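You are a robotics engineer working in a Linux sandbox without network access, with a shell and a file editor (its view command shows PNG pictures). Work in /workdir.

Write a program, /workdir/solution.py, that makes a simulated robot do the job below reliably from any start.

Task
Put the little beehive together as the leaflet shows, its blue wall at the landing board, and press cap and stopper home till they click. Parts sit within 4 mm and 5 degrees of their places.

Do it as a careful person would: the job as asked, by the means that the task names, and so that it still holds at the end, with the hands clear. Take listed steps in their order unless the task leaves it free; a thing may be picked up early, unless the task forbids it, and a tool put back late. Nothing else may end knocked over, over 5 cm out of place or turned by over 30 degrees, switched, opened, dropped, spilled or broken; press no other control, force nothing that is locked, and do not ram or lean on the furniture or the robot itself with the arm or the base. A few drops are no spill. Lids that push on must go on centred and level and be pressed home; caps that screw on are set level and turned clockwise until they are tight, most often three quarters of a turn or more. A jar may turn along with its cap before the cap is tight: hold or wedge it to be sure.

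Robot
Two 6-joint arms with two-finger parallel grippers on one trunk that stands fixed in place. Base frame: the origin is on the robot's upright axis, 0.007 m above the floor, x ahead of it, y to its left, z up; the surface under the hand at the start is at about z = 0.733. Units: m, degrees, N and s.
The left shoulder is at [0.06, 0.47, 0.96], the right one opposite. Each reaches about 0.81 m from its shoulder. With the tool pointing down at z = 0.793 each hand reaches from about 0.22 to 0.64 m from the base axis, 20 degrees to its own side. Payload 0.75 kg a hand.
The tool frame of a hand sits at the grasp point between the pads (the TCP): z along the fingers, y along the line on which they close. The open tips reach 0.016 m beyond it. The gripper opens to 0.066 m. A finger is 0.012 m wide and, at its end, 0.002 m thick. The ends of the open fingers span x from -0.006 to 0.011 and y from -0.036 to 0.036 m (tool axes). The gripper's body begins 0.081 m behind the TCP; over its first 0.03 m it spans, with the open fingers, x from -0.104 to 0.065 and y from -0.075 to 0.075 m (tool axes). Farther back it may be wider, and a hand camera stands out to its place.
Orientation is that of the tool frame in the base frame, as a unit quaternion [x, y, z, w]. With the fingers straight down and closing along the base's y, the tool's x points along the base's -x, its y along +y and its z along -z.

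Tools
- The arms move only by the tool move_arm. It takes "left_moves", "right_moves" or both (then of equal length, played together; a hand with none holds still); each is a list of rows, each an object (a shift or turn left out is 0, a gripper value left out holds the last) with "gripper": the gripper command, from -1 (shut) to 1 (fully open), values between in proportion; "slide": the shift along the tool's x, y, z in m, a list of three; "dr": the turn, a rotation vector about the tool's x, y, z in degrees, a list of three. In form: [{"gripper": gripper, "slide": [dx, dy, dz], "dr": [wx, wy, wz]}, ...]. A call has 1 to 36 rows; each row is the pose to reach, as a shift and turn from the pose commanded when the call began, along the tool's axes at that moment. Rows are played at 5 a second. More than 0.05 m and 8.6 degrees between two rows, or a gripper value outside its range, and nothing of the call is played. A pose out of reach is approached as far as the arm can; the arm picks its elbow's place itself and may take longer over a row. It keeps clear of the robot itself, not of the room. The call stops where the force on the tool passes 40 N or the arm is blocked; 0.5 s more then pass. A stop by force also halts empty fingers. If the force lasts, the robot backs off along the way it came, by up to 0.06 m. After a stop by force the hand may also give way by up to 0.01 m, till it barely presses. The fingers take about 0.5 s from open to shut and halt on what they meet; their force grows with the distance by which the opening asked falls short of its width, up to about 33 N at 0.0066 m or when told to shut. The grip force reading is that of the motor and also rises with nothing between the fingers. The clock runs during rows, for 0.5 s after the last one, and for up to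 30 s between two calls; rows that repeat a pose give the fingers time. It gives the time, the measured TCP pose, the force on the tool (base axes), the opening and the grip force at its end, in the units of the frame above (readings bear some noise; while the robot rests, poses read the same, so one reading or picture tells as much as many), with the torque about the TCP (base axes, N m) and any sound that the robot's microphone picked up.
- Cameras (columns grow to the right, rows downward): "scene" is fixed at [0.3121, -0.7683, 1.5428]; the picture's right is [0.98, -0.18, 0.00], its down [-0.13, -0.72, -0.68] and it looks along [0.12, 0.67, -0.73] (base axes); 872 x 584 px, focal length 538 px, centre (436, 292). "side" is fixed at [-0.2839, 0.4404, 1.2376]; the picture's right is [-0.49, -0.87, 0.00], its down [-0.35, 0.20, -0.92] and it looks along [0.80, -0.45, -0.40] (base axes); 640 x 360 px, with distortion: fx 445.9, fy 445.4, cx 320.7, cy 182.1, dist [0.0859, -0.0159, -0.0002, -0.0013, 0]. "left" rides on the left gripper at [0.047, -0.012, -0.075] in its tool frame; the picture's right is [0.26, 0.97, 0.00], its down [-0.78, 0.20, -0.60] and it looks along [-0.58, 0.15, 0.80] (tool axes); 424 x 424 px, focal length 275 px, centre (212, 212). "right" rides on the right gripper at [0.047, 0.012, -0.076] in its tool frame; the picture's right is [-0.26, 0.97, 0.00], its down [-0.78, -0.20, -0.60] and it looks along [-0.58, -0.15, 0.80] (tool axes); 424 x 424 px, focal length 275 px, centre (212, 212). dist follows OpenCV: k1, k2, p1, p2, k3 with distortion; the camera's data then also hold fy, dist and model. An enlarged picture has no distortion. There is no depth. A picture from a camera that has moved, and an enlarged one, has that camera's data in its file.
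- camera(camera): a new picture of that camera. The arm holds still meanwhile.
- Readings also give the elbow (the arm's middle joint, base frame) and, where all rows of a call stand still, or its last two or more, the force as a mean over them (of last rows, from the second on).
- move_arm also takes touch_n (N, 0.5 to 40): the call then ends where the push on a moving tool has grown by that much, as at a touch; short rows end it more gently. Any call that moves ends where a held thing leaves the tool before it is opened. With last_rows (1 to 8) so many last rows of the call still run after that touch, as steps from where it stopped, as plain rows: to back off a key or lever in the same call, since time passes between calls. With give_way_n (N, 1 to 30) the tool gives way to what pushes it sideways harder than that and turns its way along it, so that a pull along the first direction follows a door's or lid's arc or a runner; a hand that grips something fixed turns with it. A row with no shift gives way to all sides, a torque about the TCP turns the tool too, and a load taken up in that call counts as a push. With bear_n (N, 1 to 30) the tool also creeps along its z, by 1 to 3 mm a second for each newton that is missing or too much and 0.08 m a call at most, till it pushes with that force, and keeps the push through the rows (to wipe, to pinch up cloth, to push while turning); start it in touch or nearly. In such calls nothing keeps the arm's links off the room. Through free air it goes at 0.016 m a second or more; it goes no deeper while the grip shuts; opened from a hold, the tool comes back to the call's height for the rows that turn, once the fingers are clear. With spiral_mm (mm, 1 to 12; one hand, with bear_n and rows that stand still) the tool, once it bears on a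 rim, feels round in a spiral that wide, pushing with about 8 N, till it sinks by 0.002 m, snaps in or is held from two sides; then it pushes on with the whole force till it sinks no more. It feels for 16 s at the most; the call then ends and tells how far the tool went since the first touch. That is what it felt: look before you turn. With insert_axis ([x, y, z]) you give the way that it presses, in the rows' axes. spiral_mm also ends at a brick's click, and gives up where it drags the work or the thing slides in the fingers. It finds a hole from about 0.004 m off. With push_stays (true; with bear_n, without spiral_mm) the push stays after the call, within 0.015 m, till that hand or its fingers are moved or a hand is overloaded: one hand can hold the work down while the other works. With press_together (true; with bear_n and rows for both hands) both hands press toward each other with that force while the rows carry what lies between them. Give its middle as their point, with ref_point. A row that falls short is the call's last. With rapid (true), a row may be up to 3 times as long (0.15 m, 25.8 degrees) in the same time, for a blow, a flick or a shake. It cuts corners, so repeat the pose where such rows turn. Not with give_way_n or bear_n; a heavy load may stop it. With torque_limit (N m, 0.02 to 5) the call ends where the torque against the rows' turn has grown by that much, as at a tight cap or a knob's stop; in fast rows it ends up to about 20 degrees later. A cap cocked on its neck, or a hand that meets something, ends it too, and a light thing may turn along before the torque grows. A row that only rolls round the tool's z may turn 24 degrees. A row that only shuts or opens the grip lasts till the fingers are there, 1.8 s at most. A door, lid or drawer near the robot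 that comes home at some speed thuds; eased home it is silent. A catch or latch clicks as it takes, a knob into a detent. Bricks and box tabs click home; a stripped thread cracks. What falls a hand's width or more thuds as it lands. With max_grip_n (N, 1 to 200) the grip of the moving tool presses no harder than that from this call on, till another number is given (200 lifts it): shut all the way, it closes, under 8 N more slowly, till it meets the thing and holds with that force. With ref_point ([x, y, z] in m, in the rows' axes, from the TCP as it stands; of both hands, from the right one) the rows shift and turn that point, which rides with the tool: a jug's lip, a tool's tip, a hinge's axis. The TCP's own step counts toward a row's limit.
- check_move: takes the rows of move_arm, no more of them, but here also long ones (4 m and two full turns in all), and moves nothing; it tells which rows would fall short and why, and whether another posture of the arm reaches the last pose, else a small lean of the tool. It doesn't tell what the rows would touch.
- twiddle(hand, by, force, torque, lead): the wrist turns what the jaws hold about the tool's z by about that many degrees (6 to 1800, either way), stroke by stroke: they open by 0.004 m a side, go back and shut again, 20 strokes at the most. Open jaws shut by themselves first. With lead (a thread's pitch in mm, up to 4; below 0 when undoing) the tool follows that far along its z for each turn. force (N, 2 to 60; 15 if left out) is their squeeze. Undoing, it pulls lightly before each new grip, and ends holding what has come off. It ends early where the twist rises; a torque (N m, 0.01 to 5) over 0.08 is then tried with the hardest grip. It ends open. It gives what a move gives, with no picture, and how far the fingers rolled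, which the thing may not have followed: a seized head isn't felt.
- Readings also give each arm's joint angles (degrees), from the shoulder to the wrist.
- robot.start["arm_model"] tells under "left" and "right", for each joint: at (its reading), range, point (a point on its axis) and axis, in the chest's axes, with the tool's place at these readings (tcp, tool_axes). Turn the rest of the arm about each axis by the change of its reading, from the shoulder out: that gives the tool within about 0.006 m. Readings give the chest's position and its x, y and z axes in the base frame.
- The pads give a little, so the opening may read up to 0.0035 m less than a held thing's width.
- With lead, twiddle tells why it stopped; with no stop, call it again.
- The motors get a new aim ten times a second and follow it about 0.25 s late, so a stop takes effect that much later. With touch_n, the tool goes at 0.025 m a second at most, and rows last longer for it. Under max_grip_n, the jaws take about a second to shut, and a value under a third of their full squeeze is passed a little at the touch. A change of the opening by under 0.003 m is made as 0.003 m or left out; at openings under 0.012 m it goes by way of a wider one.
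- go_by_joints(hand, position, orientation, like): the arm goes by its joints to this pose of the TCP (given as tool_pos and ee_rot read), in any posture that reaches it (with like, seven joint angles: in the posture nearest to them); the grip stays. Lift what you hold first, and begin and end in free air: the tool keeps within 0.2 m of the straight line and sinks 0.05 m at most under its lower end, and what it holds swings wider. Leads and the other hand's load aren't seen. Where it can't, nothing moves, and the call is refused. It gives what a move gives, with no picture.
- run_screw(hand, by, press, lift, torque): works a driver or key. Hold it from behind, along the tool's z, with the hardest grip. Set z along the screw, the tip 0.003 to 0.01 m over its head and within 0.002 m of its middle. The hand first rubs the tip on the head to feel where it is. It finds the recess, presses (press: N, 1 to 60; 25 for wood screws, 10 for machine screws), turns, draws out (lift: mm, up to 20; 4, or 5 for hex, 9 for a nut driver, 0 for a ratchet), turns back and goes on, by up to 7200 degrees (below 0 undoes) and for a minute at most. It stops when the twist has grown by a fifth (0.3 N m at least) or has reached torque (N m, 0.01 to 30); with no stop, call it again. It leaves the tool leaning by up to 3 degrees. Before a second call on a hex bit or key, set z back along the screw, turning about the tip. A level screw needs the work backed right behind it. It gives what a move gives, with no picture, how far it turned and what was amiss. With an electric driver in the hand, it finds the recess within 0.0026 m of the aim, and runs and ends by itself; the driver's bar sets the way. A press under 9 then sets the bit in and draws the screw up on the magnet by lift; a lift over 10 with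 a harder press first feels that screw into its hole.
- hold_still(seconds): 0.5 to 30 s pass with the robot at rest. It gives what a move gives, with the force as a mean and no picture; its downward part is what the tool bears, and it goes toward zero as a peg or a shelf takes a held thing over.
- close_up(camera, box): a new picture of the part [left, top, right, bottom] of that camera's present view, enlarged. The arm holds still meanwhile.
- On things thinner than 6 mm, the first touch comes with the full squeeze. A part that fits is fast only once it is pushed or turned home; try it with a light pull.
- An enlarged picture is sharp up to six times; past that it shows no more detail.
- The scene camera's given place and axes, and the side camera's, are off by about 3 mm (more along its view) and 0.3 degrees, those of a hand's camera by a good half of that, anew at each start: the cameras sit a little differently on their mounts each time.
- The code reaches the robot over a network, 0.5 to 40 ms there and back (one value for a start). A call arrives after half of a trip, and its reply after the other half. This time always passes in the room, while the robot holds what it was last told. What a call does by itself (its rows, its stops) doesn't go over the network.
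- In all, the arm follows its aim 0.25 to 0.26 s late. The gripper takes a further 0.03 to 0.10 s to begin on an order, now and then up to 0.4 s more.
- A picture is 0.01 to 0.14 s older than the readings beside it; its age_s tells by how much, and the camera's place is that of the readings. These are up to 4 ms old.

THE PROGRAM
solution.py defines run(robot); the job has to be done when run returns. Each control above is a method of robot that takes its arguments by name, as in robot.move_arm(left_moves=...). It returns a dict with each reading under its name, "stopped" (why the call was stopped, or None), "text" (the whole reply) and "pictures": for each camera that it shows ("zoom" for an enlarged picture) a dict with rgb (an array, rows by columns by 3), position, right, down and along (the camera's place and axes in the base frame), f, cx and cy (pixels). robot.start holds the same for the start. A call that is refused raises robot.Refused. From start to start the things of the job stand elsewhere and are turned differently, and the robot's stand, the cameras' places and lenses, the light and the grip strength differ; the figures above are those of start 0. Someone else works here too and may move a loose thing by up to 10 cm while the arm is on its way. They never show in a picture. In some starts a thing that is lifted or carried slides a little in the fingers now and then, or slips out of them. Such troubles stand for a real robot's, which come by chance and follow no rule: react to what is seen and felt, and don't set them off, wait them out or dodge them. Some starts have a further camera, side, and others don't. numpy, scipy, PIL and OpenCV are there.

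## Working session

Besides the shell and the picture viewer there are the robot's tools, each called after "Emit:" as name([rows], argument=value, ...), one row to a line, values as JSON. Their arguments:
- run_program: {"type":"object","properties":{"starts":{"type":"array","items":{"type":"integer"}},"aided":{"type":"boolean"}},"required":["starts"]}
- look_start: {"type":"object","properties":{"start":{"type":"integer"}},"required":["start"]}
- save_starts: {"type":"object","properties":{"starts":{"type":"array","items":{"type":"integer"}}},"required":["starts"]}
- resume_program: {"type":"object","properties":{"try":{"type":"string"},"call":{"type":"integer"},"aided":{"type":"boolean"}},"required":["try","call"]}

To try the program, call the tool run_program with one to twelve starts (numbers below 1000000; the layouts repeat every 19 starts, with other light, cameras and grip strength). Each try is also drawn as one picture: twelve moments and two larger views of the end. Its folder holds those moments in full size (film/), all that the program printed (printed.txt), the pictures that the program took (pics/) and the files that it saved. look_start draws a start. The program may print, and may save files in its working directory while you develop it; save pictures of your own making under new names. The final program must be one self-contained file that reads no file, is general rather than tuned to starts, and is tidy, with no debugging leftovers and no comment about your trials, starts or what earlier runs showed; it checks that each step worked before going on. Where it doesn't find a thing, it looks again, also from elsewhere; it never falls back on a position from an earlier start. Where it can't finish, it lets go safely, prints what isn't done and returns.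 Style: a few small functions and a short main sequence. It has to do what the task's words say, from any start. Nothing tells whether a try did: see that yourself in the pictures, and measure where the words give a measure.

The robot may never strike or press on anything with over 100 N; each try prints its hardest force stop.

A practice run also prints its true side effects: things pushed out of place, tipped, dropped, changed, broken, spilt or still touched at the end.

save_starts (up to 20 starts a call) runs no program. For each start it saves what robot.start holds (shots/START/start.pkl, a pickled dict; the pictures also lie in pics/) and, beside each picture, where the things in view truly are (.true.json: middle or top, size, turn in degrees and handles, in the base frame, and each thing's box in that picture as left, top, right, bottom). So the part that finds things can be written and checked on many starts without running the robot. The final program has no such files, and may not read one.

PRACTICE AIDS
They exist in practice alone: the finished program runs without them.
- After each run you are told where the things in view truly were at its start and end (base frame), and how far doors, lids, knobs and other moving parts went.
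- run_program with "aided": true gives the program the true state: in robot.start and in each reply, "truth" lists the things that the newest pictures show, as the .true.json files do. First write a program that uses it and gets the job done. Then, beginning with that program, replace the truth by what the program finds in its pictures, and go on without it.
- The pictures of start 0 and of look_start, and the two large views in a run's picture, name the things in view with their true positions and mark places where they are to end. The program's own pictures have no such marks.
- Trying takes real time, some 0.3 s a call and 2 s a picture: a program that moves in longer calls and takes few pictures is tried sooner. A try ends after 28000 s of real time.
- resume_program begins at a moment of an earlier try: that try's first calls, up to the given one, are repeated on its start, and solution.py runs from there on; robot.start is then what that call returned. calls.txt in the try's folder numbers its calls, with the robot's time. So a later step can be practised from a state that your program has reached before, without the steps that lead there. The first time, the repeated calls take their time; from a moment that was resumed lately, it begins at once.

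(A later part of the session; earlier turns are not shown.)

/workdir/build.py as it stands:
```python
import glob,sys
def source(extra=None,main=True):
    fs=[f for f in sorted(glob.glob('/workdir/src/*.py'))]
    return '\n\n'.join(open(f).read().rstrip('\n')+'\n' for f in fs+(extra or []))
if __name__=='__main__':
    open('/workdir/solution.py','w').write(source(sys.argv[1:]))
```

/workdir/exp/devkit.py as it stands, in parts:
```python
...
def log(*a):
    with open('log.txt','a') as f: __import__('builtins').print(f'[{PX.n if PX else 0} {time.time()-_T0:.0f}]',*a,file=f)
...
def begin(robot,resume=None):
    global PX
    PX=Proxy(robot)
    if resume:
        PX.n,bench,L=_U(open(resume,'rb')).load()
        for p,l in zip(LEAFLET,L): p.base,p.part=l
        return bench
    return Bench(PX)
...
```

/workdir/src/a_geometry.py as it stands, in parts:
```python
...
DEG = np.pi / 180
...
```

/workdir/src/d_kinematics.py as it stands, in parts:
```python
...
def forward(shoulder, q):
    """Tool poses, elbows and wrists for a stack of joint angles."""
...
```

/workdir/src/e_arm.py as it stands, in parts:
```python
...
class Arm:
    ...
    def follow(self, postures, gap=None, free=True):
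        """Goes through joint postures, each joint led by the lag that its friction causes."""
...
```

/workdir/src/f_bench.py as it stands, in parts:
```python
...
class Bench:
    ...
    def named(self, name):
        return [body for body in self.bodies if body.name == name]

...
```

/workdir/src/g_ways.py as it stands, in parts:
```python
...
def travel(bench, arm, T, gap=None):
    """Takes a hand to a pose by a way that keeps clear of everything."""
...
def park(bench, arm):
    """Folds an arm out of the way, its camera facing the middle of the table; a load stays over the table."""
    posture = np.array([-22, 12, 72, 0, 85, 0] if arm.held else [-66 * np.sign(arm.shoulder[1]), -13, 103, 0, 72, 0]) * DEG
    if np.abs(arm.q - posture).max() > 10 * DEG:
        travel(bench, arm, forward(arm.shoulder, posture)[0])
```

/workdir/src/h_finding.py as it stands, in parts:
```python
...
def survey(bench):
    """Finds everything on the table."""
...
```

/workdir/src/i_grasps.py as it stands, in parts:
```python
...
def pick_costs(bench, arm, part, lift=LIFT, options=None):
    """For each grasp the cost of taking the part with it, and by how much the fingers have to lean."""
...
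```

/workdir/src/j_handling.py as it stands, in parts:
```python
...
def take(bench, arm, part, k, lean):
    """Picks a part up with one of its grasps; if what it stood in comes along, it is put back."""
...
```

```bash
cd /workdir && cat src/k_dragging.py; cat exp/go.py
```

```text
# ---------------------------------------------------------------- drawing things within reach

FOOTING = {"floor": 115, "wall rack": 90, "roof": 120}  # how far the friction under a thing reaches from its middle (mm)
OUT_OF_REACH, PULL_COST, BARRED, STEPS = 25, 3, 500, 26
SLANTS = (10, 18, 25, 32, 38)  # how far the fingers may lean that drag the rack by a wall
COURSES = np.exp(1j * np.arange(0, 360, 5) * DEG)


def wrists(tools):
    return tools[..., :3, 3] - HAND_LENGTH * tools[..., :3, 2]


@functools.cache
def placing_needs(place):
    """Where over the floor a wrist may be to set a part in, and at what cost."""
    part, grasps = Body(place.name, SHAPES[place.name], np.eye(4)), grasps_of(place.name)
    hive = [Body("floor", SHAPES["floor"], np.eye(4))]
    hive += [Body(done.name, SHAPES[done.name], done.seats[0]) for done in LEAFLET[:LEAFLET.index(place)]]
    hands, options = hand_balls(grasps.width + 5), []
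    for seat in place.seats[:2]:
        cost = grasps.price + slant_cost(part, grasps.T, seat) + nearness_cost(placed(shift(z=place.drop) @ seat @ grasps.T, hands), hive)
        options.append(np.c_[wrists(shift(z=place.entry + HOVER) @ seat @ grasps.T), cost][cost < cost.min() + 5])
    return np.unique(np.vstack(options).round(3), axis=0)


def picking_needs(bench, part, ground, options=None, chosen=True):
    """Where over its ground a wrist may be to pinch a part, and at what cost."""
    grasps, needs = grasps_of(part.name), []
    for degrees, price in options or leans(part):
        k = np.isfinite(grasps.spans(degrees)) & chosen
        tools, hands = part.T @ grasps.askew(degrees)[k], hand_balls(grasps.spans(degrees)[k] + 8)
        cost = nearness_cost(placed(tools, hands), [bench.table, *(b for b in bench.group(ground) if b is not part)])
        cost += 2 * price + grasps.price[k] + twist_cost(part, grasps.T[k], tools) * (not options) + 4 * (1 + tools[:, 2, 2]) ** 2
        needs.append(np.c_[wrists(inv(ground.T) @ tools), cost][cost < 2 * OUT_OF_REACH])
    return np.unique(np.vstack(needs).round(3), axis=0)


def reach_cost(arms, needs, poses):
    """For each pose of a level ground, how hard it is for the arms to meet all these needs."""
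    if len(poses) > 2000:
        return np.concatenate([reach_cost(arms, needs, half) for half in np.array_split(poses, 2)])
    shoulders = np.array([arm.shoulder for arm in arms]) - poses[:, None, :3, 3]
    shoulders, total = np.float32(shoulders @ poses[:, :3, :3]), 0
    for options in map(np.float32, needs):
        at = options[:, :3]
        span = np.sqrt((shoulders ** 2).sum(2)[..., None] + (at ** 2).sum(1) - 2 * shoulders @ at.T)
        span += 2.3 * np.maximum(shoulders[:1, :, 2:] - at[:, 2] + 0.02, 0) ** 2  # the upper arm does not go below the level
        over = np.maximum(span - 0.545, 0)
        total += (options[:, 3] + np.where(span < 0.592, (over / 0.028) ** 2, OUT_OF_REACH + 300 * (over - 0.04))).min((1, 2), initial=1e4)
    return total


class Handle:
    """A place by which an arm can drag a thing, with all its grips and the cost of taking each of them now."""

    def __init__(self, bench, ground, arm, part, options, costs, here):
        grasps = grasps_of(part.name)
        self.arm, self.part, self.point = arm, part, (inv(ground.T) @ part.T @ grasps.at[here.argmax()])[:3, 3]
        fitting = np.isfinite([grasps.spans(lean) for lean, _ in options]) & here
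        self.costs, self.grips = costs[fitting], [(k, options[j][0]) for j, k in zip(*np.nonzero(fitting))]
        self.holds = np.vstack([inv(ground.T) @ part.T @ grasps.askew(lean)[k] for (lean, _), k in zip(options, fitting)])
        self.needs = picking_needs(bench, part, ground, options, here)
        self.ground, self.footing = ground, FOOTING[ground.name] * MM
        self.friction = 0.8 * sum(HEFT.get(body.name, 0) for body in bench.group(ground))
        self.toil = PULL_COST + (self.point - ground.shape.middle)[2] / (60 * MM)
        self.inward = (np.clip(self.point, ground.shape.low, ground.shape.high) - self.point) * [1, 1, 0]  # for a push

    def tipping(self, courses):
        """How hard a wall has to be held down, for the force with which it is drawn along its pocket."""
        x, _, z = self.point
        return racked(self.part) * np.abs(courses.real) * (z - 20 * MM) / (self.part.shape.high[0] - np.sign(courses.real) * x)

    @property
    def awkward(self):
        """What a step costs on each of the courses, as the thing itself has them."""
        angle = lambda way: np.abs(np.angle(COURSES * (way @ [1, -1j, 0]))) / DEG
        return (np.interp(angle(self.ground.shape.middle - self.point), (0, 90), (0.3, 0))
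                + np.interp(angle(self.inward) * self.inward.any(), (15, 32, 33), (0, 0.6, BARRED))
                + np.interp(self.tipping(COURSES), (0.35, 1, 1.01), (0, 1.6, BARRED)))

    def stiff(self):
        """The same handle, with the wrist keeping the thing from turning as it would."""
        handle = copy.copy(self)
        handle.footing, handle.toil = 2.5 * self.footing, self.toil + PULL_COST
        return handle

    def like(self, other):
        return self.footing == other.footing and np.allclose(self.point, other.point)

    def reaches(self, arm, poses, obstacles):
        """Which grips an arm can have at which poses of the thing."""
        postures = backward(arm.shoulder, poses @ self.holds[:, None])
        clear = np.isfinite(strain(postures))
        clear[clear] = room(arm.balls(postures[clear], 30), obstacles) > 8 * MM
        return clear

    def best_grip(self, bench, poses, obstacles):
        """How many of these poses the best grip reaches, how many all grips of both arms reach, and that grip."""
        own, others = [self.reaches(arm, poses, obstacles) for arm in (self.arm, bench.other(self.arm))]
        reached = np.cumprod(own, 1).sum(1)
        best = np.argmin(self.costs + (reached < len(poses)) * PULL_COST + 10 / (reached + 0.01))
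        return reached[best], np.cumprod((own | others).sum(0) > 2).sum(), (self, *self.grips[best])


def drag_handles(bench, ground):
    """The best places by which a thing can be dragged."""
    parts, found = [body for body in bench.group(ground) if body.name.endswith(("floor", "roof", "wall", "rack", "board"))], []
    for part, arm in itertools.product(parts, bench.arms):
        options, places = [(degrees, price / 3) for degrees, price in leans(part)], grasps_of(part.name).at[:, :3, 3]
        if racked(part):
            options = [(int(sign * slant - lean_of(part)), (slant - SLANTS[0]) / 4) for slant in SLANTS for sign in (-1, 1)]
        costs = np.array([pick_costs(bench, arm, part, 0, [option])[0] for option in options])
        for here in (places == np.unique(places, axis=0)[:, None]).all(2):
            found.append((costs[:, here].min(), arm, part, options, costs, here))
    handles = [Handle(bench, ground, *rest) for cost, *rest in sorted(found, key=first)[:14] if np.isfinite(cost)]
    return handles + [handle.stiff() for handle in handles if racked(handle.part) and handle.point[1] < -80 * MM]


def spots(poses, points):
    """Where over the table these points of a stack of frames are, as complex numbers."""
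    return ((poses[..., :2, :3] @ points[..., None])[..., 0] + poses[..., :2, 3]) @ [1, 1j]


def drawn(ground, footings, poses, points, steps):
    """The poses that a thing comes to when a point of it is drawn by a short step."""
    hand = spots(poses, points)
    lever = hand - spots(poses, ground.shape.centre)
    swing = (lever.conj() * steps).imag / (footings ** 2 + np.abs(lever) ** 2)
    origin, M = hand * (1 - np.exp(1j * swing)) + steps, np.zeros_like(poses) + np.eye(4)
    M[..., :3, :3], M[..., 0, 3], M[..., 1, 3] = about("z", swing), origin.real, origin.imag
    return M @ poses


def trail(handle, point, goal):
    """The poses that a thing goes through when a point of it is drawn straight to a spot."""
    poses = [handle.ground.T]
    for left in (3, 2, 1):
        poses.append(drawn(handle.ground, handle.footing, poses[-1], point, (goal - spots(poses[-1], point)) / left))
    return np.array(poses)


class Hindrances:
    """The things on the table and the mat's edge (None), as a dragged thing meets them, with the price of each."""

    def __init__(self, bench, ground, movable):
        self.rim = outline(ground.shape, ground.T)
        self.bodies = [None, *(body for body in bench.resting(*bench.group(ground)) if not body.base)]
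        maps = [distances(footprint(body.shape, [body.T])) if body else bench.mat_room() for body in self.bodies]
        self.maps = np.int8(np.clip(np.stack(maps, -1), -99, 99))
        self.prices = np.array([3 + min(least_pick_cost(bench, body), BARRED) + (body.shape.radius / (38 * MM)) ** 2
                                if body in movable else BARRED for body in self.bodies])
        self.elbow_room = [40 if body in movable and body.shape.radius < 0.1 else 0 for body in self.bodies]
        self.at_first = self.gaps(ground.T)

    def gaps(self, poses):
        return self.maps[cells(placed(np.float32(poses), self.rim))].min(-2)

    def met(self, poses, step):
        """Which of them are in the way to these poses, and which would be too near if the thing stayed there."""
        gaps = self.gaps(poses)
        return gaps < np.minimum(self.at_first - 4 + step / 2, 12), gaps < np.minimum(self.at_first - 4, self.elbow_room)


def spread_drags(bench, ground, handles, hindrances):
    """Grows the ways to drag a thing step by step. Gives for each pose its handle, its way, its cost and what has to go."""
    choice = np.repeat(np.arange(len(handles)), 12)
    poses, course = np.tile(ground.T, (len(choice), 1, 1)), np.arange(len(choice)) * 30 * DEG
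    struck, ways = np.zeros((len(choice), 1), bool), np.zeros((len(choice), STEPS), int)
    points, footings, awkward, toil = map(np.array, zip(*((h.point, h.footing, h.awkward, h.toil) for h in handles)))
    toil, effort, seen = toil[choice], np.zeros(len(choice)), np.zeros(0)
    for step in range(STEPS):
        k = np.repeat(np.arange(len(choice)), 12000 // max(len(choice), 1))
        choice, course, effort, ways = choice[k], course[k] + bench.random.normal(0, 0.35, len(k)), effort[k], ways[k]
        poses = drawn(ground, footings[choice], poses[k], points[choice], 15 * MM * np.exp(1j * course))
        middles, (passing, staying) = spots(poses, ground.shape.middle), hindrances.met(poses, step)
        yaws, struck = np.arctan2(poses[:, 1, 0], poses[:, 0, 0]), struck[k] | passing
        toil = toil[k] + 0.1 + 0.04 * step + awkward[choice, np.int32(np.rint((course - yaws) / (5 * DEG))) % len(COURSES)]
        prices = struck @ hindrances.prices
        marks = np.c_[middles.real, middles.imag, yaws, course, choice, prices] / [0.01, 0.01, 0.08, 1.5, 1, 5]
        marks = np.rint(marks) @ 200.0 ** np.arange(6)
        k = np.argsort(toil + 0.3 * effort)
        k = k[np.unique(marks[k], return_index=True)[1]]
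        k = bench.random.permutation(k[(prices[k] + toil[k] < BARRED) & ~np.isin(marks[k], seen)])[:4000]
        for j, handle in enumerate(handles):
            mine = k[choice[k] == j]
            effort[mine] = np.maximum(effort[mine], reach_cost(bench.arms, [handle.needs], poses[mine]))
        k = k[effort[k] < OUT_OF_REACH]
        choice, course, effort, ways, poses, struck, toil = (values[k] for values in (choice, course, effort, ways, poses, struck, toil))
        ways[:, step:], seen = len(seen) + np.arange(len(k))[:, None], np.r_[seen, marks[k]]
        yield poses, choice, ways, toil + 0.3 * effort + (struck | staying[k]) @ hindrances.prices, struck | staying[k]


def later_pick_cost(bench, part, site):
    """How hard a part will be to pick up once the hive stands at this site."""
    later = copy.copy(bench)
    later.bodies = [Body("hive", HIVE, site), *(body for body in bench.bodies if body.name not in ("floor", part.name))]
    return least_pick_cost(later, part)


class Goal:
    """What a thing is dragged for: a quick estimate of what its poses cost, and a check of the pose that it has."""

    def __init__(self, ground, estimate, enough, check=lambda: 0):
        self.ground, self.estimate, self.enough, self.check = ground, estimate, enough, check

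    def cost(self, bench, T):
        group, now = bench.group(self.ground), self.ground.T
        move(group, T)
        checked = self.check()
        move(group, now)
        return max(checked, self.estimate(T[None])[0])


def plan_drag(bench, goal, movable):
    """The best way to drag a thing; None if there is no need or no gain.

    Gives the first grip, the poses of the whole way, how many of them that grip reaches, and the loose things in the way.
    """
    ground, now = goal.ground, goal.cost(bench, goal.ground.T)
    if now * bench.urgency < goal.enough or not (handles := drag_handles(bench, ground)):
        return None
    hindrances = Hindrances(bench, ground, movable)
    poses, choice, ways, cost, struck = map(np.concatenate, zip(*spread_drags(bench, ground, handles, hindrances)))
    cost, after = cost / bench.urgency, goal.estimate(poses)
    near = lambda k: np.linalg.norm((poses - poses[k])[:, :2, ::3] * [0.15, 1], axis=(1, 2)) < 22 * MM
    for _ in range(120):
        if (cost + after).min(initial=now) >= 0.9 * now:
            break
        end = np.argmin(cost + after)
        way, loose = np.unique(ways[end]), list(itertools.compress(hindrances.bodies, struck[end]))
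        obstacles, alike = [TRUNK, *bench.resting(*bench.group(ground), *loose)], filter(handles[choice[end]].like, handles)
        reached, covered, grip = max((handle.best_grip(bench, poses[way], obstacles) for handle in alike), key=first)
        if (stuck := max(covered, reached) if reached > 1 else reached) < len(way):
            cost[(near(way[stuck])[ways] if stuck > 2 else ways == way[stuck]).any(1) & (choice == choice[end])] = np.inf
        elif (truly := goal.cost(bench, poses[end])) > after[end] + 2:
            after = np.maximum(after, truly * near(end))
        else:
            log('   drag plan', ground.name, 'merit %.1f from %.1f' % (truly, now), offset(ground.T, poses[end])[[0, 1, 5]] * SC[[0, 1, 5]], reached, 'of', len(way), 'try', _, len(poses), [b.name for b in loose])
            return grip, poses[way], reached, loose
    return None


def pull(handle, way, holds, lead):
    """Takes a thing through some poses by the first of the holds that reaches; gives its likely pose and the joints' next lead."""
    arm, point = handle.arm, apply(holds[0], PINCH * MM)
    start, (begin, end) = spots(arm.T, PINCH * MM), spots(way[[0, -1]], point)
    tools = pose(np.array([(start - begin).real, (start - begin).imag, 0])) @ way[1:] @ holds[:, None]
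    tools = tools[np.argmin(np.maximum(np.linalg.norm(wrists(tools) - arm.shoulder, axis=2).max(1), 0.59))]
    slid = np.diff(spots(way[[0, -1]], handle.ground.shape.centre))[0]
    push = handle.friction * slid / np.sqrt(abs(slid * (end - begin)))
    press = 0.5 * handle.tipping(push / (way[0, :2, 0] @ [1, 1j]))
    short = arm.haul(tools, np.array([push.real, push.imag, -press]), lead)
    return trail(handle, point, begin + spots(arm.T, PINCH * MM) - start)[-1], np.clip(0.8 * lead + 0.7 * short, -2 * DEG, 2 * DEG)


def ease_back(bench, arm, wall, k, tool):
    """Takes the hand back with a wall that may have tipped up in its pocket; if the wall has come out, the hand keeps it."""
    arm.glide(tool, 4, free=False)
    seats = [leaning(wall, degrees) for degrees in (-8, 0, 8)]
    look_among(bench, wall, swings(arm, grasps_of(wall.name).T[k]), seats)
    if np.greater(apart(wall.T, seats[1]), (10, 24)).any():
        seize(arm, wall, k)
        raise Trouble(f"the {wall.name} has come out of the rack")


def drag(bench, grip, poses):
    """Pinches a thing and draws it over the mat by stages, looking after each; the wrist turns along with it."""
    (handle, k, lean), lead = grip, 0
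    arm, part, ground = handle.arm, handle.part, handle.ground
    park(bench, bench.other(arm))
    slant = lean_of(part) + lean if racked(part) else lean
    pinch(bench, arm, part, k, lean)
    slants = np.linspace(np.copysign(SLANTS[0], slant), slant, 6) - lean_of(part) if racked(part) else np.linspace(0, slant, 6)
    holds = inv(ground.T) @ part.T @ np.array([grasps_of(part.name).askew(degrees)[k] for degrees in slants])
    holds = pose(0.7 * handle.inward) @ holds
    point = apply(holds[0], PINCH * MM)
    slips = [pose(point) @ turn("z", yaw) @ pose(-point) for yaw in (0, -5, 5)] + [shift(y=y) for y in (-15, 15, 30) if racked(part)]
    for done, goal in enumerate(poses[:0:-3][::-1] if len(poses) > 1 else poses):
        way = trail(handle, point, spots(goal, point))
        spare = room(placed(way, ground.shape.balls), bench.resting(*bench.group(ground)), 7 * MM)
        if done and (spare.min() < spare[0] - 3 * MM or apart(way[-1], goal)[1] > 15):
            break
        T, lead = pull(handle, way, holds, lead)
        locate(bench, ground, [*(T @ slip for slip in slips), *way[:2]])
        log('   stage', offset(way[0], way[-1])[[0, 1, 5]] * SC[[0, 1, 5]], 'went', offset(way[0], ground.T)[[0, 1, 5]] * SC[[0, 1, 5]], 'footing', handle.footing, 'crept', (apply(inv(ground.T) @ arm.T, PINCH * MM) - point) * 1e3)
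        crept = (apply(inv(ground.T) @ arm.T, PINCH * MM) - point) * [1, not racked(part), 1]
        if np.linalg.norm(crept) > 9 * MM + np.linalg.norm(handle.inward):
            if racked(part):
                ease_back(bench, arm, part, k, pose(-ground.T[:3, :3] @ crept) @ arm.T)
            break
    let_go(bench, arm, part)
    locate(bench, ground, [ground.T @ slip for slip in slips])
    log('   DRAGGED', offset(poses[-1], ground.T) * SC)


# ---------------------------------------------------------------- making room

def free_seats(bench, arm, part, attitude, swept):
    """Poses on the bare mat, clear of the swept area and apart from each other, that suit a part, with their costs."""
    taken = np.any([footprint(body.shape, [body.T]) for body in bench.resting(part)], 0)
    spare = np.minimum(np.minimum(distances(swept) - 10, distances(taken)), bench.mat_room() - 15 + part.shape.radius / (6 * MM))
    turned = [bench.table.T @ turn("z", heading(part.T @ inv(attitude)) + yaw) @ attitude for yaw in range(-90, 91, 15)]
    seats = (np.array([pose(spot) for spot in GROUND[::4, ::4][spare[::4, ::4] > 20]])[:, None] @ turned).reshape(-1, 4, 4)
    gap = spare[cells(placed(np.float32(seats), outline(part.shape, attitude)))].min(1)
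    few = bench.random.permutation(np.nonzero(gap > 12)[0])[:3000]
    seats, gap, model = seats[few], gap[few], Body(part.name, part.shape, turned[0])
    cost = reach_cost([arm], [picking_needs(bench, model, bench.table)], seats @ inv(model.T) @ bench.table.T)
    cost += (np.maximum(50 - gap, 0) / 25) ** 2 + np.linalg.norm((seats - part.T) * [0.3, 0.3, 0.3, 4], axis=(1, 2))
    for _ in range(30):
        if cost.min(initial=np.inf) < 15:
            k = cost.argmin()
            yield cost[k], seats[k]
            cost[np.linalg.norm((seats - seats[k]) * ([part.shape.radius / 2] * 3 + [1]), axis=(1, 2)) < 40 * MM] = np.inf


def waiting_place(bench, part, swept, site):
    """The spot on the table from which a part can best be fetched later, with the cost of putting it there."""
    grasps, best = grasps_of(part.name), (np.inf, None)
    attitudes = [max(lying(part.shape), key=lambda T: T[2, :3] @ part.T[2, :3]), attitudes_of(part.name, fallen=False)[0]]
    builder = min(bench.arms, key=lambda arm: np.linalg.norm(arm.shoulder - site[:3, 3]))
    for arm in [part.base] if part.base in bench.arms else [builder, bench.other(builder)]:
        holds, widths, picks = ((arm.hold[None], np.array([arm.gap]), np.zeros(1)) if arm.held is part
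                                else (grasps.T, grasps.width, pick_costs(bench, arm, part)[0]))
        picks += HAND_OVER_COST * (arm is not builder)
        few = picks < picks.min() + 6
        for cost, seat in itertools.chain(*(free_seats(bench, arm, part, attitude, swept) for attitude in attitudes)):
            if cost + picks.min() < best[0]:
                place = Place(part.name, [seat], entry=10)
                cost += (picks[few] + place_costs(bench, arm, part, place, holds[few], widths[few])[0]).min()
                if cost < best[0]:
                    best = min(best, (cost + later_pick_cost(bench, Body(part.name, part.shape, seat), site), place), key=first)
    return best


def set_aside(bench, part, swept, site):
    """Gets a loose thing out of the swept area and out of the hive's shadow; tells whether it was moved."""
    cost, place = waiting_place(bench, part, swept, site)
    if part.name == "roof" and not part.base and cost > 8:
        goal, away = picking_goal(bench, part, site), distances(swept)
        overlap = lambda poses: np.maximum(20 - away[cells(placed(np.float32(poses), outline(part.shape, part.T)))].min(1), 0)
        if bring(bench, Goal(part, lambda poses: goal.estimate(poses) + 2 * overlap(poses), 10, goal.check), swept):
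            return True
    if place:
        put_down(bench, fetch(bench, part, place), place)
    return place is not None


def fetch_hemmed_in(bench, swept, site):
    """Moves the loose parts that would be much harder to get at once the hive stands at this site."""
    for part in bench.loose():
        if later_pick_cost(bench, part, site) > least_pick_cost(bench, part) + 5:
            set_aside(bench, part, swept, site)


def bring(bench, goal, reserved=False):
    """Drags a thing, in as many pulls as are of use, to where its pose has the least cost; tells whether it was moved."""
    ground, movable, moved = goal.ground, bench.loose(), False
    for _ in range(8):
        if not (plan := plan_drag(bench, goal, movable)):
            break
        grip, poses, reached, loose = plan
        swept, site = footprint(ground.shape, poses) | reserved, poses[-1] if ground is bench.floor else bench.floor.T
        for part in sorted(loose, key=lambda body: (body.shape.radius < 0.1, body.name == "roof", least_pick_cost(bench, body))):
            if not set_aside(bench, part, swept, site):
                movable.remove(part)
                break
        else:
            if ground is bench.floor:
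                fetch_hemmed_in(bench, swept, site)
            drag(bench, grip, poses[:reached])
            moved = True
    return moved


def picking_goal(bench, ground, site):
    """To get at the roof, or at all the walls in their rack, with the hive at this site."""
    parts = bench.group(ground)[1:] or [ground]
    needs = [picking_needs(bench, part, ground) for part in parts]
    ground.home = ground.T if ground.home is None else ground.home
    bother = lambda poses: racked(parts[0]) * np.interp(straying(ground, poses), (0, 0.3, 20), (0, 4, 10))
    return Goal(ground, lambda poses: reach_cost(bench.arms, needs, poses) + bother(poses), 10,
                lambda: sum(min(later_pick_cost(bench, part, site), OUT_OF_REACH) for part in parts))


def rack_way(bench):
    """A map of where the wall rack would be drawn if the hive were out of the way."""
    without = copy.copy(bench)
    without.bodies = bench.resting(bench.floor)
    plans = [plan_drag(without, picking_goal(without, rack, np.eye(4)), without.loose()) for rack in bench.named("wall rack")]
    return footprint(SHAPES["wall rack"], [T for plan in plans if plan for T in plan[1]])


def shadow_cost(bench, part):
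    """Gives a quick estimate, for poses of the hive, of how much they add to the cost of picking up a part."""
    without, grasps, options = copy.copy(bench), grasps_of(part.name), [(2 * OUT_OF_REACH, distances(bench.mat & False))]
    without.bodies = bench.resting(*bench.group(bench.floor))
    for arm in bench.arms:
        costs, leans = pick_costs(without, arm, part)
        for k in np.argsort(costs)[:min(np.isfinite(costs).sum(), 30):2]:
            tools = part.T @ grasps.askew(leans[k])[k] @ [np.eye(4), shift(z=-50)]
            balls = arm.balls(backward(arm.shoulder, tools), grasps.width[k] + 8).reshape(-1, 4)
            balls, covered = balls[balls[:, 2] - balls[:, 3] < bench.table.T[2, 3] + HIVE.high[2]], np.zeros_like(bench.mat, np.uint8)
            for row, column, radius in zip(*cells(balls), balls[:, 3]):
                cv2.circle(covered, (int(column), int(row)), int(radius / CELL), 1, -1)
            options.append((costs[k], distances(covered > 0)))
    ends = lambda poses: cells(placed(poses, np.array([(-40, 0, 0, 0), (40, 0, 0, 0)]) * MM))
    least = min(map(first, options))
    return lambda poses: np.min([cost + np.maximum(122 - away[ends(poses)].min(1), 0) for cost, away in options], 0) - least


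def bring_hive(bench, part, place):
    """Sees to it that the arms get to the hive's empty places, this one above all, and to the parts round it."""
    floor, needs = bench.floor, [placing_needs(empty) for empty in LEAFLET if not empty.part]
    begun = len(bench.group(floor)) > 1
    shadows = [shadow_cost(bench, body) for body in bench.loose() if (body is part or not begun) and least_pick_cost(bench, body) > 10]
    reach = lambda poses: 1.5 * reach_cost(bench.arms, needs, poses) + sum(shadow(poses) for shadow in shadows)
    check = lambda: 2 * min(OUT_OF_REACH, *map(np.min, onward_costs(bench, part, place, 0).values()))
    if begun:
        bring(bench, Goal(floor, reach, 1.8 * OUT_OF_REACH, check))
    else:
        away = distances(rack_way(bench))
        bring(bench, Goal(floor, lambda poses: reach(poses) + np.maximum(160 - away[cells(poses[:, :3, 3])], 0) / 2, 26, check))
        fetch_hemmed_in(bench, footprint(floor.shape, [floor.T]), floor.T)


def draw_clear(bench, part):
    """Presses on a flat part that the fingers cannot get round, and draws it toward where they can; tells whether it did."""
    others, mat, ends = bench.resting(part), bench.mat_room(), []
    for length, angle in itertools.product((25, 45, 70, 110), range(0, 360, 30)):
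        way = np.array(line(part.T, shift(*turn("z", angle)[:3, 0] * length) @ part.T, 5, 5))
        spare = room(placed(np.array([part.T, *way]), part.shape.balls), others, 5 * MM)
        if spare.min() > spare[0] - MM and mat[cells(apply(way[-1], part.shape.middle))] > 15:
            moved = Body(part.name, part.shape, way[-1])
            ends.append((later_pick_cost(bench, moved, bench.floor.T) + length / 100, way[-1] @ inv(part.T)))
    cost, step = min(ends, key=first, default=(np.inf, None))
    if cost + PULL_COST / bench.urgency < least_pick_cost(bench, part):
        course, weight = unit(step[:3, 3]), HEFT.get(part.name, 0)
        aside = course * max(part.shape.radius - 0.1, 0)
        tools = np.array([pose(top_of(part, aside), T[:3, :3]) @ shift(*-PINCH) for T in meeting_poses()[:300]])
        costs = np.array([tightness(bench, arm, part, np.array([tools, step @ tools, shift(z=30) @ tools]), np.zeros(len(tools)))
                          for arm in bench.arms]) + 5 * (1 + tools[:, 2, 2])
        if np.isfinite(costs.min()):
            arm = bench.arms[costs.min(1).argmin()]
            park(bench, bench.other(arm))
            touch_top(bench, arm, part, tools[costs.min(0).argmin(), :3, :3], aside)
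            arm.haul([step @ arm.T], (7 + 3.5 * weight) * (0.3 * course - [0, 0, 1]))
            arm.glide(shift(z=30) @ arm.T)
            locate(bench, part, [*line(part.T, step @ part.T, 12, 5)[::-1], part.T])
            return True
    return False


def bring_part(bench, part):
    """Gets a part to where it can be picked up."""
    ground = part.base or part
    for _ in range(5):
        if ground not in bench.arms and ground.name in ("wall rack", "roof"):
            bring(bench, picking_goal(bench, ground, bench.floor.T))
        if part.base or least_pick_cost(bench, part) * bench.urgency < 8 or not draw_clear(bench, part):
            break


def straying(body, poses):
    """By how much these poses of a thing that is no part of the hive lie too far from where it stood."""
    away = np.linalg.norm((poses - body.home) @ np.r_[body.shape.middle, 1], axis=1) / (30 * MM)
    turned = np.linalg.norm((poses - body.home)[:, :2, 0], axis=1) / (18 * DEG)
    return np.linalg.norm(np.maximum([away, turned], 1) - 1, axis=0)


def put_rack_back(bench):
    """Slides the emptied wall rack back to where it stood."""
    for rack in bench.named("wall rack"):
        if rack.home is not None:
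            bring(bench, Goal(rack, lambda poses: np.interp(straying(rack, poses), (0, 0.3, 20), (0, 25, 300)), 24))
RES=None
UPTO=17
_run,_Bench,_fill,_survey=run,Bench,fill,survey
_wrap('set_aside',lambda b,p,*s:(p.name,)); _wrap('recover',lambda b:()); _wrap('touch_top',lambda b,a,p,t,*r:(p.name,t[:,2]))
_print=print
def print(*a): log('PRINT',*a); _print(str(a[0])[:90])
def fill(bench,place):
    if place.part: return
    snap(bench,f'FILL {LEAFLET.index(place)} {place.name}'); _fill(bench,place)
def run(robot):
    bench=begin(robot,RES)
    try:
        if RES or persist(bench,survey):
            for place in LEAFLET[:UPTO]:
                if not persist(bench,fill,place): break
        snap(bench,'TIDY')
        for step in (empty_hands,put_rack_back,stand_back): persist(bench,step)
        snap(bench,'END')
        print('missing %s'%[p.name for p in LEAFLET if not p.part][:3])
    except Exception: log('CRASH',traceback.format_exc()); snap(bench,'crash'); raise
```

View /workdir/v/a.jpg

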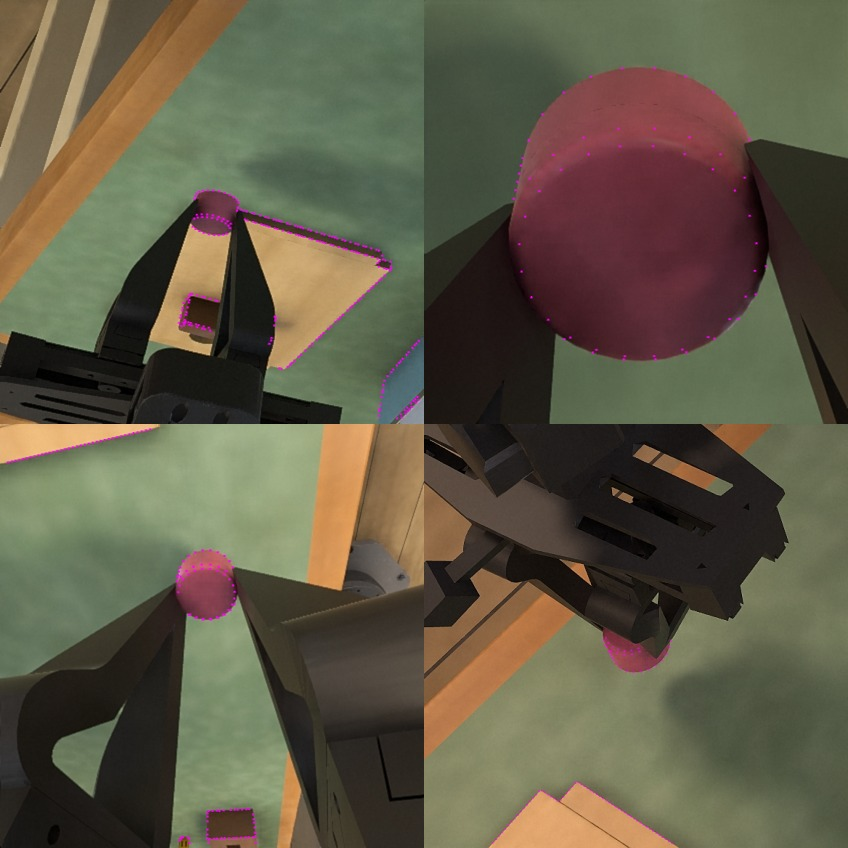

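```bash
cd /workdir && cp -r src old/src_ctx12a && cat > exp/stretch.py <<'EOF'
def run(robot):
    bench=begin(robot); survey(bench)
    arm=[a for a in bench.arms if a.side=='right'][0]; roof=bench.named('roof')[0]
    def go(q,n,tag):
        try: arm.follow(np.linspace(arm.q,np.array(q)*DEG,n+1)[1:]); s=''
        except Trouble as t: s=str(t)[:20]
        log(tag,n,'q',arm.q/DEG,'F',arm.force,'|F| %.0f'%np.linalg.norm(arm.force),s); return s
    P=lambda e:[-15,58-(e-42)*0.5,e,8,40-(e-42)*0.5,-4]
    def tests(tag):
        travel(bench,arm,forward(arm.shoulder,np.array(P(60))*DEG)[0])
        for e in [*range(56,23,-4),*range(28,61,4)]: go(P(e),4,tag+' step')
        for n in (30,15,8):
            go(P(30),n,tag+' out'); go(P(60),n,tag+' in')
        for n in (16,):
            go(P(40),20,tag+' to'); go([-15,50,40,8,48,-4],4,tag+' shoulder up'); go([-15,50,60,8,28,-4],8,tag+' elbow in')
        park(bench,arm)
    tests('empty')
    c,l=pick_costs(bench,arm,roof); take(bench,arm,roof,c.argmin(),0)
    tests('roof')
EOF
python3 build.py exp/devkit.py exp/stretch.py
```

```text
(no output)
```

Emit:
run_program(starts=[141], aided=true)

```text
start 141: the program crashed; ended at 209 s after 179 calls; force stops 16, the hardest at 40 N; side effects: mh roof is still touched; picture: runs/041_start141/film.png
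truly, at the start (base frame, m): hive floor middle [0.627, -0.104, 0.808], turned -95.0 degrees; blue front wall middle [0.659, 0.184, 0.799], turned -93.0 degrees; white back wall middle [0.709, 0.181, 0.799], turned -93.0 degrees; end wall middle [0.613, 0.186, 0.799], turned -93.0 degrees; end wall middle [0.571, 0.188, 0.799], turned -93.0 degrees; yellow entrance slide middle [0.389, -0.208, 0.744], turned -158.0 degrees; green vent slide middle [0.354, -0.081, 0.744], turned -117.0 degrees; comb frame middle [0.42, 0.259, 0.789], turned -96.0 degrees; comb frame middle [0.415, 0.215, 0.789], turned -96.0 degrees; comb frame middle [0.41, 0.171, 0.789], turned -96.0 degrees; comb frame middle [0.406, 0.128, 0.789], turned -96.0 degrees; black feeder middle [0.4, 0.081, 0.789], turned -96.0 degrees; sugar slab middle [0.395, 0.035, 0.784], turned -96.0 degrees; crown board middle [0.426, -0.406, 0.752], turned -79.0 degrees; queen cage middle [0.474, -0.161, 0.775], turned -70.0 degrees; hive roof middle [0.653, -0.393, 0.774], turned -70.0 degrees
truly, at the end (base frame, m): hive floor middle [0.627, -0.104, 0.808], turned -95.0 degrees; blue front wall middle [0.659, 0.184, 0.799], turned -93.0 degrees; white back wall middle [0.709, 0.181, 0.799], turned -93.0 degrees; end wall middle [0.613, 0.186, 0.799], turned -93.0 degrees; end wall middle [0.571, 0.188, 0.799], turned -93.0 degrees; yellow entrance slide middle [0.389, -0.208, 0.744], turned -158.0 degrees; green vent slide middle [0.354, -0.081, 0.744], turned -117.0 degrees; comb frame middle [0.42, 0.259, 0.789], turned -96.0 degrees; comb frame middle [0.415, 0.215, 0.789], turned -96.0 degrees; comb frame middle [0.41, 0.171, 0.789], turned -96.0 degrees; comb frame middle [0.406, 0.128, 0.789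], turned -96.0 degrees; black feeder middle [0.4, 0.081, 0.789], turned -96.0 degrees; sugar slab middle [0.395, 0.035, 0.784], turned -96.0 degrees; crown board middle [0.426, -0.406, 0.752], turned -79.0 degrees; queen cage middle [0.474, -0.161, 0.775], turned -70.0 degrees; hive roof middle [0.744, -0.62, 0.775], turned -12.0 degrees
Traceback (most recent call last):
  File "solution.py", line 2736, in run
    tests('roof')
    ~~~~~^^^^^^^^
  File "solution.py", line 2733, in tests
    park(bench,arm)
    ~~~~^^^^^^^^^^^
  File "solution.py", line 1165, in park
    travel(bench, arm, forward(arm.shoulder, posture)[0])
    ~~~~~~^^^^^^^^^^^^^^^^^^^^^^^^^^^^^^^^^^^^^^^^^^^^^^^
  File "solution.py", line 1158, in travel
    arm.follow(np.vstack([joint_way(arm, a, b) for a, b in zip(stations, stations[1:])]), gap)
    ~~~~~~~~~~^^^^^^^^^^^^^^^^^^^^^^^^^^^^^^^^^^^^^^^^^^^^^^^^^^^^^^^^^^^^^^^^^^^^^^^^^^^^^^^^
  File "solution.py", line 2711, in follow_
    r=_follow(s,postures,gap,free)
  File "solution.py", line 786, in follow
    self.send(aims[1:], gap)
    ~~~~~~~~~^^^^^^^^^^^^^^^
  File "solution.py", line 772, in send
    raise Trouble(reply["stopped"])
<run_path>.Trouble: stopped in row 3 (right hand): the force on the tool passed its limit at 40 N (the readings are from after the stop); the commanded pose is now the measured one
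```

```bash
cd /workdir && grep "\] empty\|\] roof" runs/041_start141/log.txt | sed 's/  */ /g' | cut -c1-130
```

```text
[100 106] empty step 4 q [-15.1 50.9 56.4 8.2 33.1 -4. ] F [-12.4 2.5 1.2] |F| 13 
[101 107] empty step 4 q [-15. 52.9 52.1 7.9 35. -4.1] F [-12.9 3.1 0.7] |F| 13 
[102 108] empty step 4 q [-15. 55.1 47.7 8. 37.3 -3.9] F [-8. 2.5 2.2] |F| 9 
[103 109] empty step 4 q [-14.9 57.1 43.9 7.7 39. -3.4] F [-14.7 3.8 0.6] |F| 15 
[104 110] empty step 4 q [-15. 59. 39.9 8.1 41.2 -4.1] F [-1.4 0.3 1.2] |F| 2 
[105 110] empty step 4 q [-14.9 60.8 36.5 7.6 42.6 -3.7] F [-15.4 4.8 1.4] |F| 16 
[106 111] empty step 4 q [-14.9 63.1 32. 7.9 45.1 -3.5] F [-6.4 2.3 0.9] |F| 7 
[107 112] empty step 4 q [-15. 66.2 25.4 7.8 48.6 -3.8] F [-14.8 3.9 0.6] |F| 15 
[108 113] empty step 4 q [-15. 66.4 25.1 8.1 48.4 -4. ] F [-14. 4.2 1.2] |F| 15 
[109 114] empty step 4 q [-15.1 66.1 28.6 8.1 46.6 -3.9] F [14.3 -3.6 -4.2] |F| 15 
[110 115] empty step 4 q [-15.1 62.6 33.2 8. 44.1 -4.1] F [19.5 -5.9 -2.3] |F| 21 
[111 116] empty step 4 q [-15. 61.1 35.9 7.9 43. -4. ] F [10.2 -3.2 -2.8] |F| 11 
[112 116] empty step 4 q [-15.1 58.8 40.7 8.3 40.4 -4.5] F [ 1.7 -0.8 -3.6] |F| 4 
[113 117] empty step 4 q [-15. 57.1 43.8 8.1 39.2 -4.4] F [18.6 -5.4 -2.4] |F| 20 
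[114 118] empty step 4 q [-15. 55.3 47.2 8.1 37.7 -4. ] F [18.1 -4.5 -2.5] |F| 19 
[115 119] empty step 4 q [-15. 53. 51.8 8.2 35.1 -4.4] F [16.3 -4.5 -2. ] |F| 17 
[116 120] empty step 4 q [-15. 50.9 56.2 8.4 32.8 -4.4] F [14.9 -3.4 -3.2] |F| 16 
[117 120] empty step 4 q [-15. 48.9 60.1 7.9 30.6 -3.9] F [14.3 -3.8 -3.1] |F| 15 
[118 123] empty out 30 q [-14.9 63.1 31.3 7.3 45.4 -3.7] F [-15.4 4.9 0.5] |F| 16 
[119 126] empty in 30 q [-15. 49.5 59.1 8.8 31.1 -4.9] F [14.7 -4.6 -2.9] |F| 16 
[120 128] empty out 15 q [-15. 64.5 29.3 7.6 47. -3.6] F [-16.2 4.1 0.8] |F| 17 
[121 130] empty in 15 q [-15. 48.6 60.5 8.1 30.7 -3.9] F [12.1 -4.3 -2.6] |F| 13 
[122 132] empty out 8 q [-14.9 64.2 29.6 7.4 46.2 -3.3] F [-16.2 5.2 0.7] |F| 17 
[123 134] empty in 8 q [-14.9 48.9 60.3 8.2 30.7 -4.5] F [14.2 -3.9 -3.1] |F| 15 
[124 136] empty to 20 q [-14.9 58.8 40.2 7.8 41.2 -3.6] F [-13.8 4.3 0.7] |F| 14 
[125 137] empty shoulder up 4 q [-15.2 50.3 39.9 7.8 47.3 -3.8] F [11.3 -3.9 -1.6] |F| 12 
[126 138] empty elbow in 8 q [-15.1 49.8 59.7 8.6 28.7 -4.5] F [13.8 -4.1 -2.6] |F| 15 
[152 165] roof step 4 q [-15. 51.2 55.7 7.8 33.2 -3.6] F [-12.4 2.9 -1.6] |F| 13 
[153 166] roof step 4 q [-15. 53. 51.9 8.1 35. -3.9] F [-8.1 1.7 -1.5] |F| 8 
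[154 167] roof step 4 q [-15. 54.9 48.1 7.6 36.9 -3.6] F [-9.3 2.6 -2. ] |F| 10 
[155 168] roof step 4 q [-15. 56.9 44.3 8. 38.7 -4.2] F [-16.4 4.4 -1.8] |F| 17 
[156 170] roof step 4 q [-15. 58.7 40.9 8.1 40.1 -4.3] F [-16.6 4.6 -2.4] |F| 17 
[157 171] roof step 4 q [-15. 61.5 35.5 7.7 43.2 -3.7] F [ 5.5 -2.7 -1.4] |F| 6 
[158 172] roof step 4 q [-15. 63.4 30.7 8.2 46.1 -4. ] F [-17. 5.7 -1.7] |F| 18 
[159 174] roof step 4 q [-15. 65.2 27.6 8. 47.3 -4. ] F [-16.2 5.1 -1.7] |F| 17 
[160 175] roof step 4 q [-15. 66.7 24.4 7.9 48.8 -3.7] F [-16. 4.4 -3.5] |F| 17 
[161 176] roof step 4 q [-15. 66.5 28.8 8.1 46.5 -3.9] F [23.8 -7.2 -6.5] |F| 26 
[162 178] roof step 4 q [-15. 66.5 30.6 8.5 45.9 -4.5] F [-9.7 2.6 -2.2] |F| 10 stopped in row 4 (ri
[163 179] roof step 4 q [-15. 66.5 31.8 6.9 45.2 -3.9] F [-15.5 4.7 -2.6] |F| 16 stopped in row 4 (ri
[164 180] roof step 4 q [-15.1 66.2 34.2 7. 43.4 -3.8] F [-9.2 3.1 -2.9] |F| 10 stopped in row 4 (ri
[165 181] roof step 4 q [-15.1 65. 37.4 6.2 41.7 -2.7] F [-14.9 4.4 -1.3] |F| 16 stopped in row 4 (ri
[166 183] roof step 4 q [-15.1 63.9 40. 6.4 39.7 -2.9] F [-15.6 5.3 0.2] |F| 16 stopped in row 4 (ri
[167 184] roof step 4 q [-15.1 62.7 42.5 6.5 38.1 -3. ] F [-14.8 5.5 -1. ] |F| 16 stopped in row 4 (ri
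[168 185] roof step 4 q [-15.1 61.1 45.7 6.2 36.2 -2.6] F [-15.2 4. -0.5] |F| 16 stopped in row 4 (ri
[169 187] roof step 4 q [-15.1 59.1 49.8 5.8 34.2 -2.2] F [-13.9 3.9 -0.5] |F| 14 stopped in row 4 (ri
[170 192] roof out 30 q [-15.1 64.5 27.1 7.1 47. -4.4] F [-17.7 4.1 -2.6] |F| 18 
[171 193] roof in 30 q [-15.1 64.2 32.1 7.7 44.3 -4.8] F [ 5. -0.7 -1.4] |F| 5 stopped in row 5 (ri
[172 197] roof out 15 q [-14.9 64.2 32.4 7.2 45. -4. ] F [ 3.3 -1.2 -0.8] |F| 4 stopped in row 16 (r
[173 198] roof in 15 q [-14.9 64. 38. 6.8 41.9 -4. ] F [-13.6 4.5 -2.1] |F| 14 stopped in row 4 (ri
[174 200] roof out 8 q [-14.9 64.1 32.1 7.4 44.9 -3.9] F [ 7.3 -3.1 -8.8] |F| 12 
[175 201] roof in 8 q [-14.9 64. 35. 7.7 43.5 -3.9] F [-14.9 4.8 -2.1] |F| 16 stopped in row 3 (ri
[176 203] roof to 20 q [-14.9 64. 36.2 7.9 42.7 -4.1] F [-7.2 1.2 -2.4] |F| 8 stopped in row 7 (ri
[177 204] roof shoulder up 4 q [-14.9 64. 37.8 7.9 43.4 -4.2] F [-14.2 4.5 -1.6] |F| 15 stopped in row 3 (ri
[178 205] roof elbow in 8 q [-14.9 62.9 41.4 8. 40.4 -4.2] F [-15.6 3.1 -0.1] |F| 16 stopped in row 4 (ri
```

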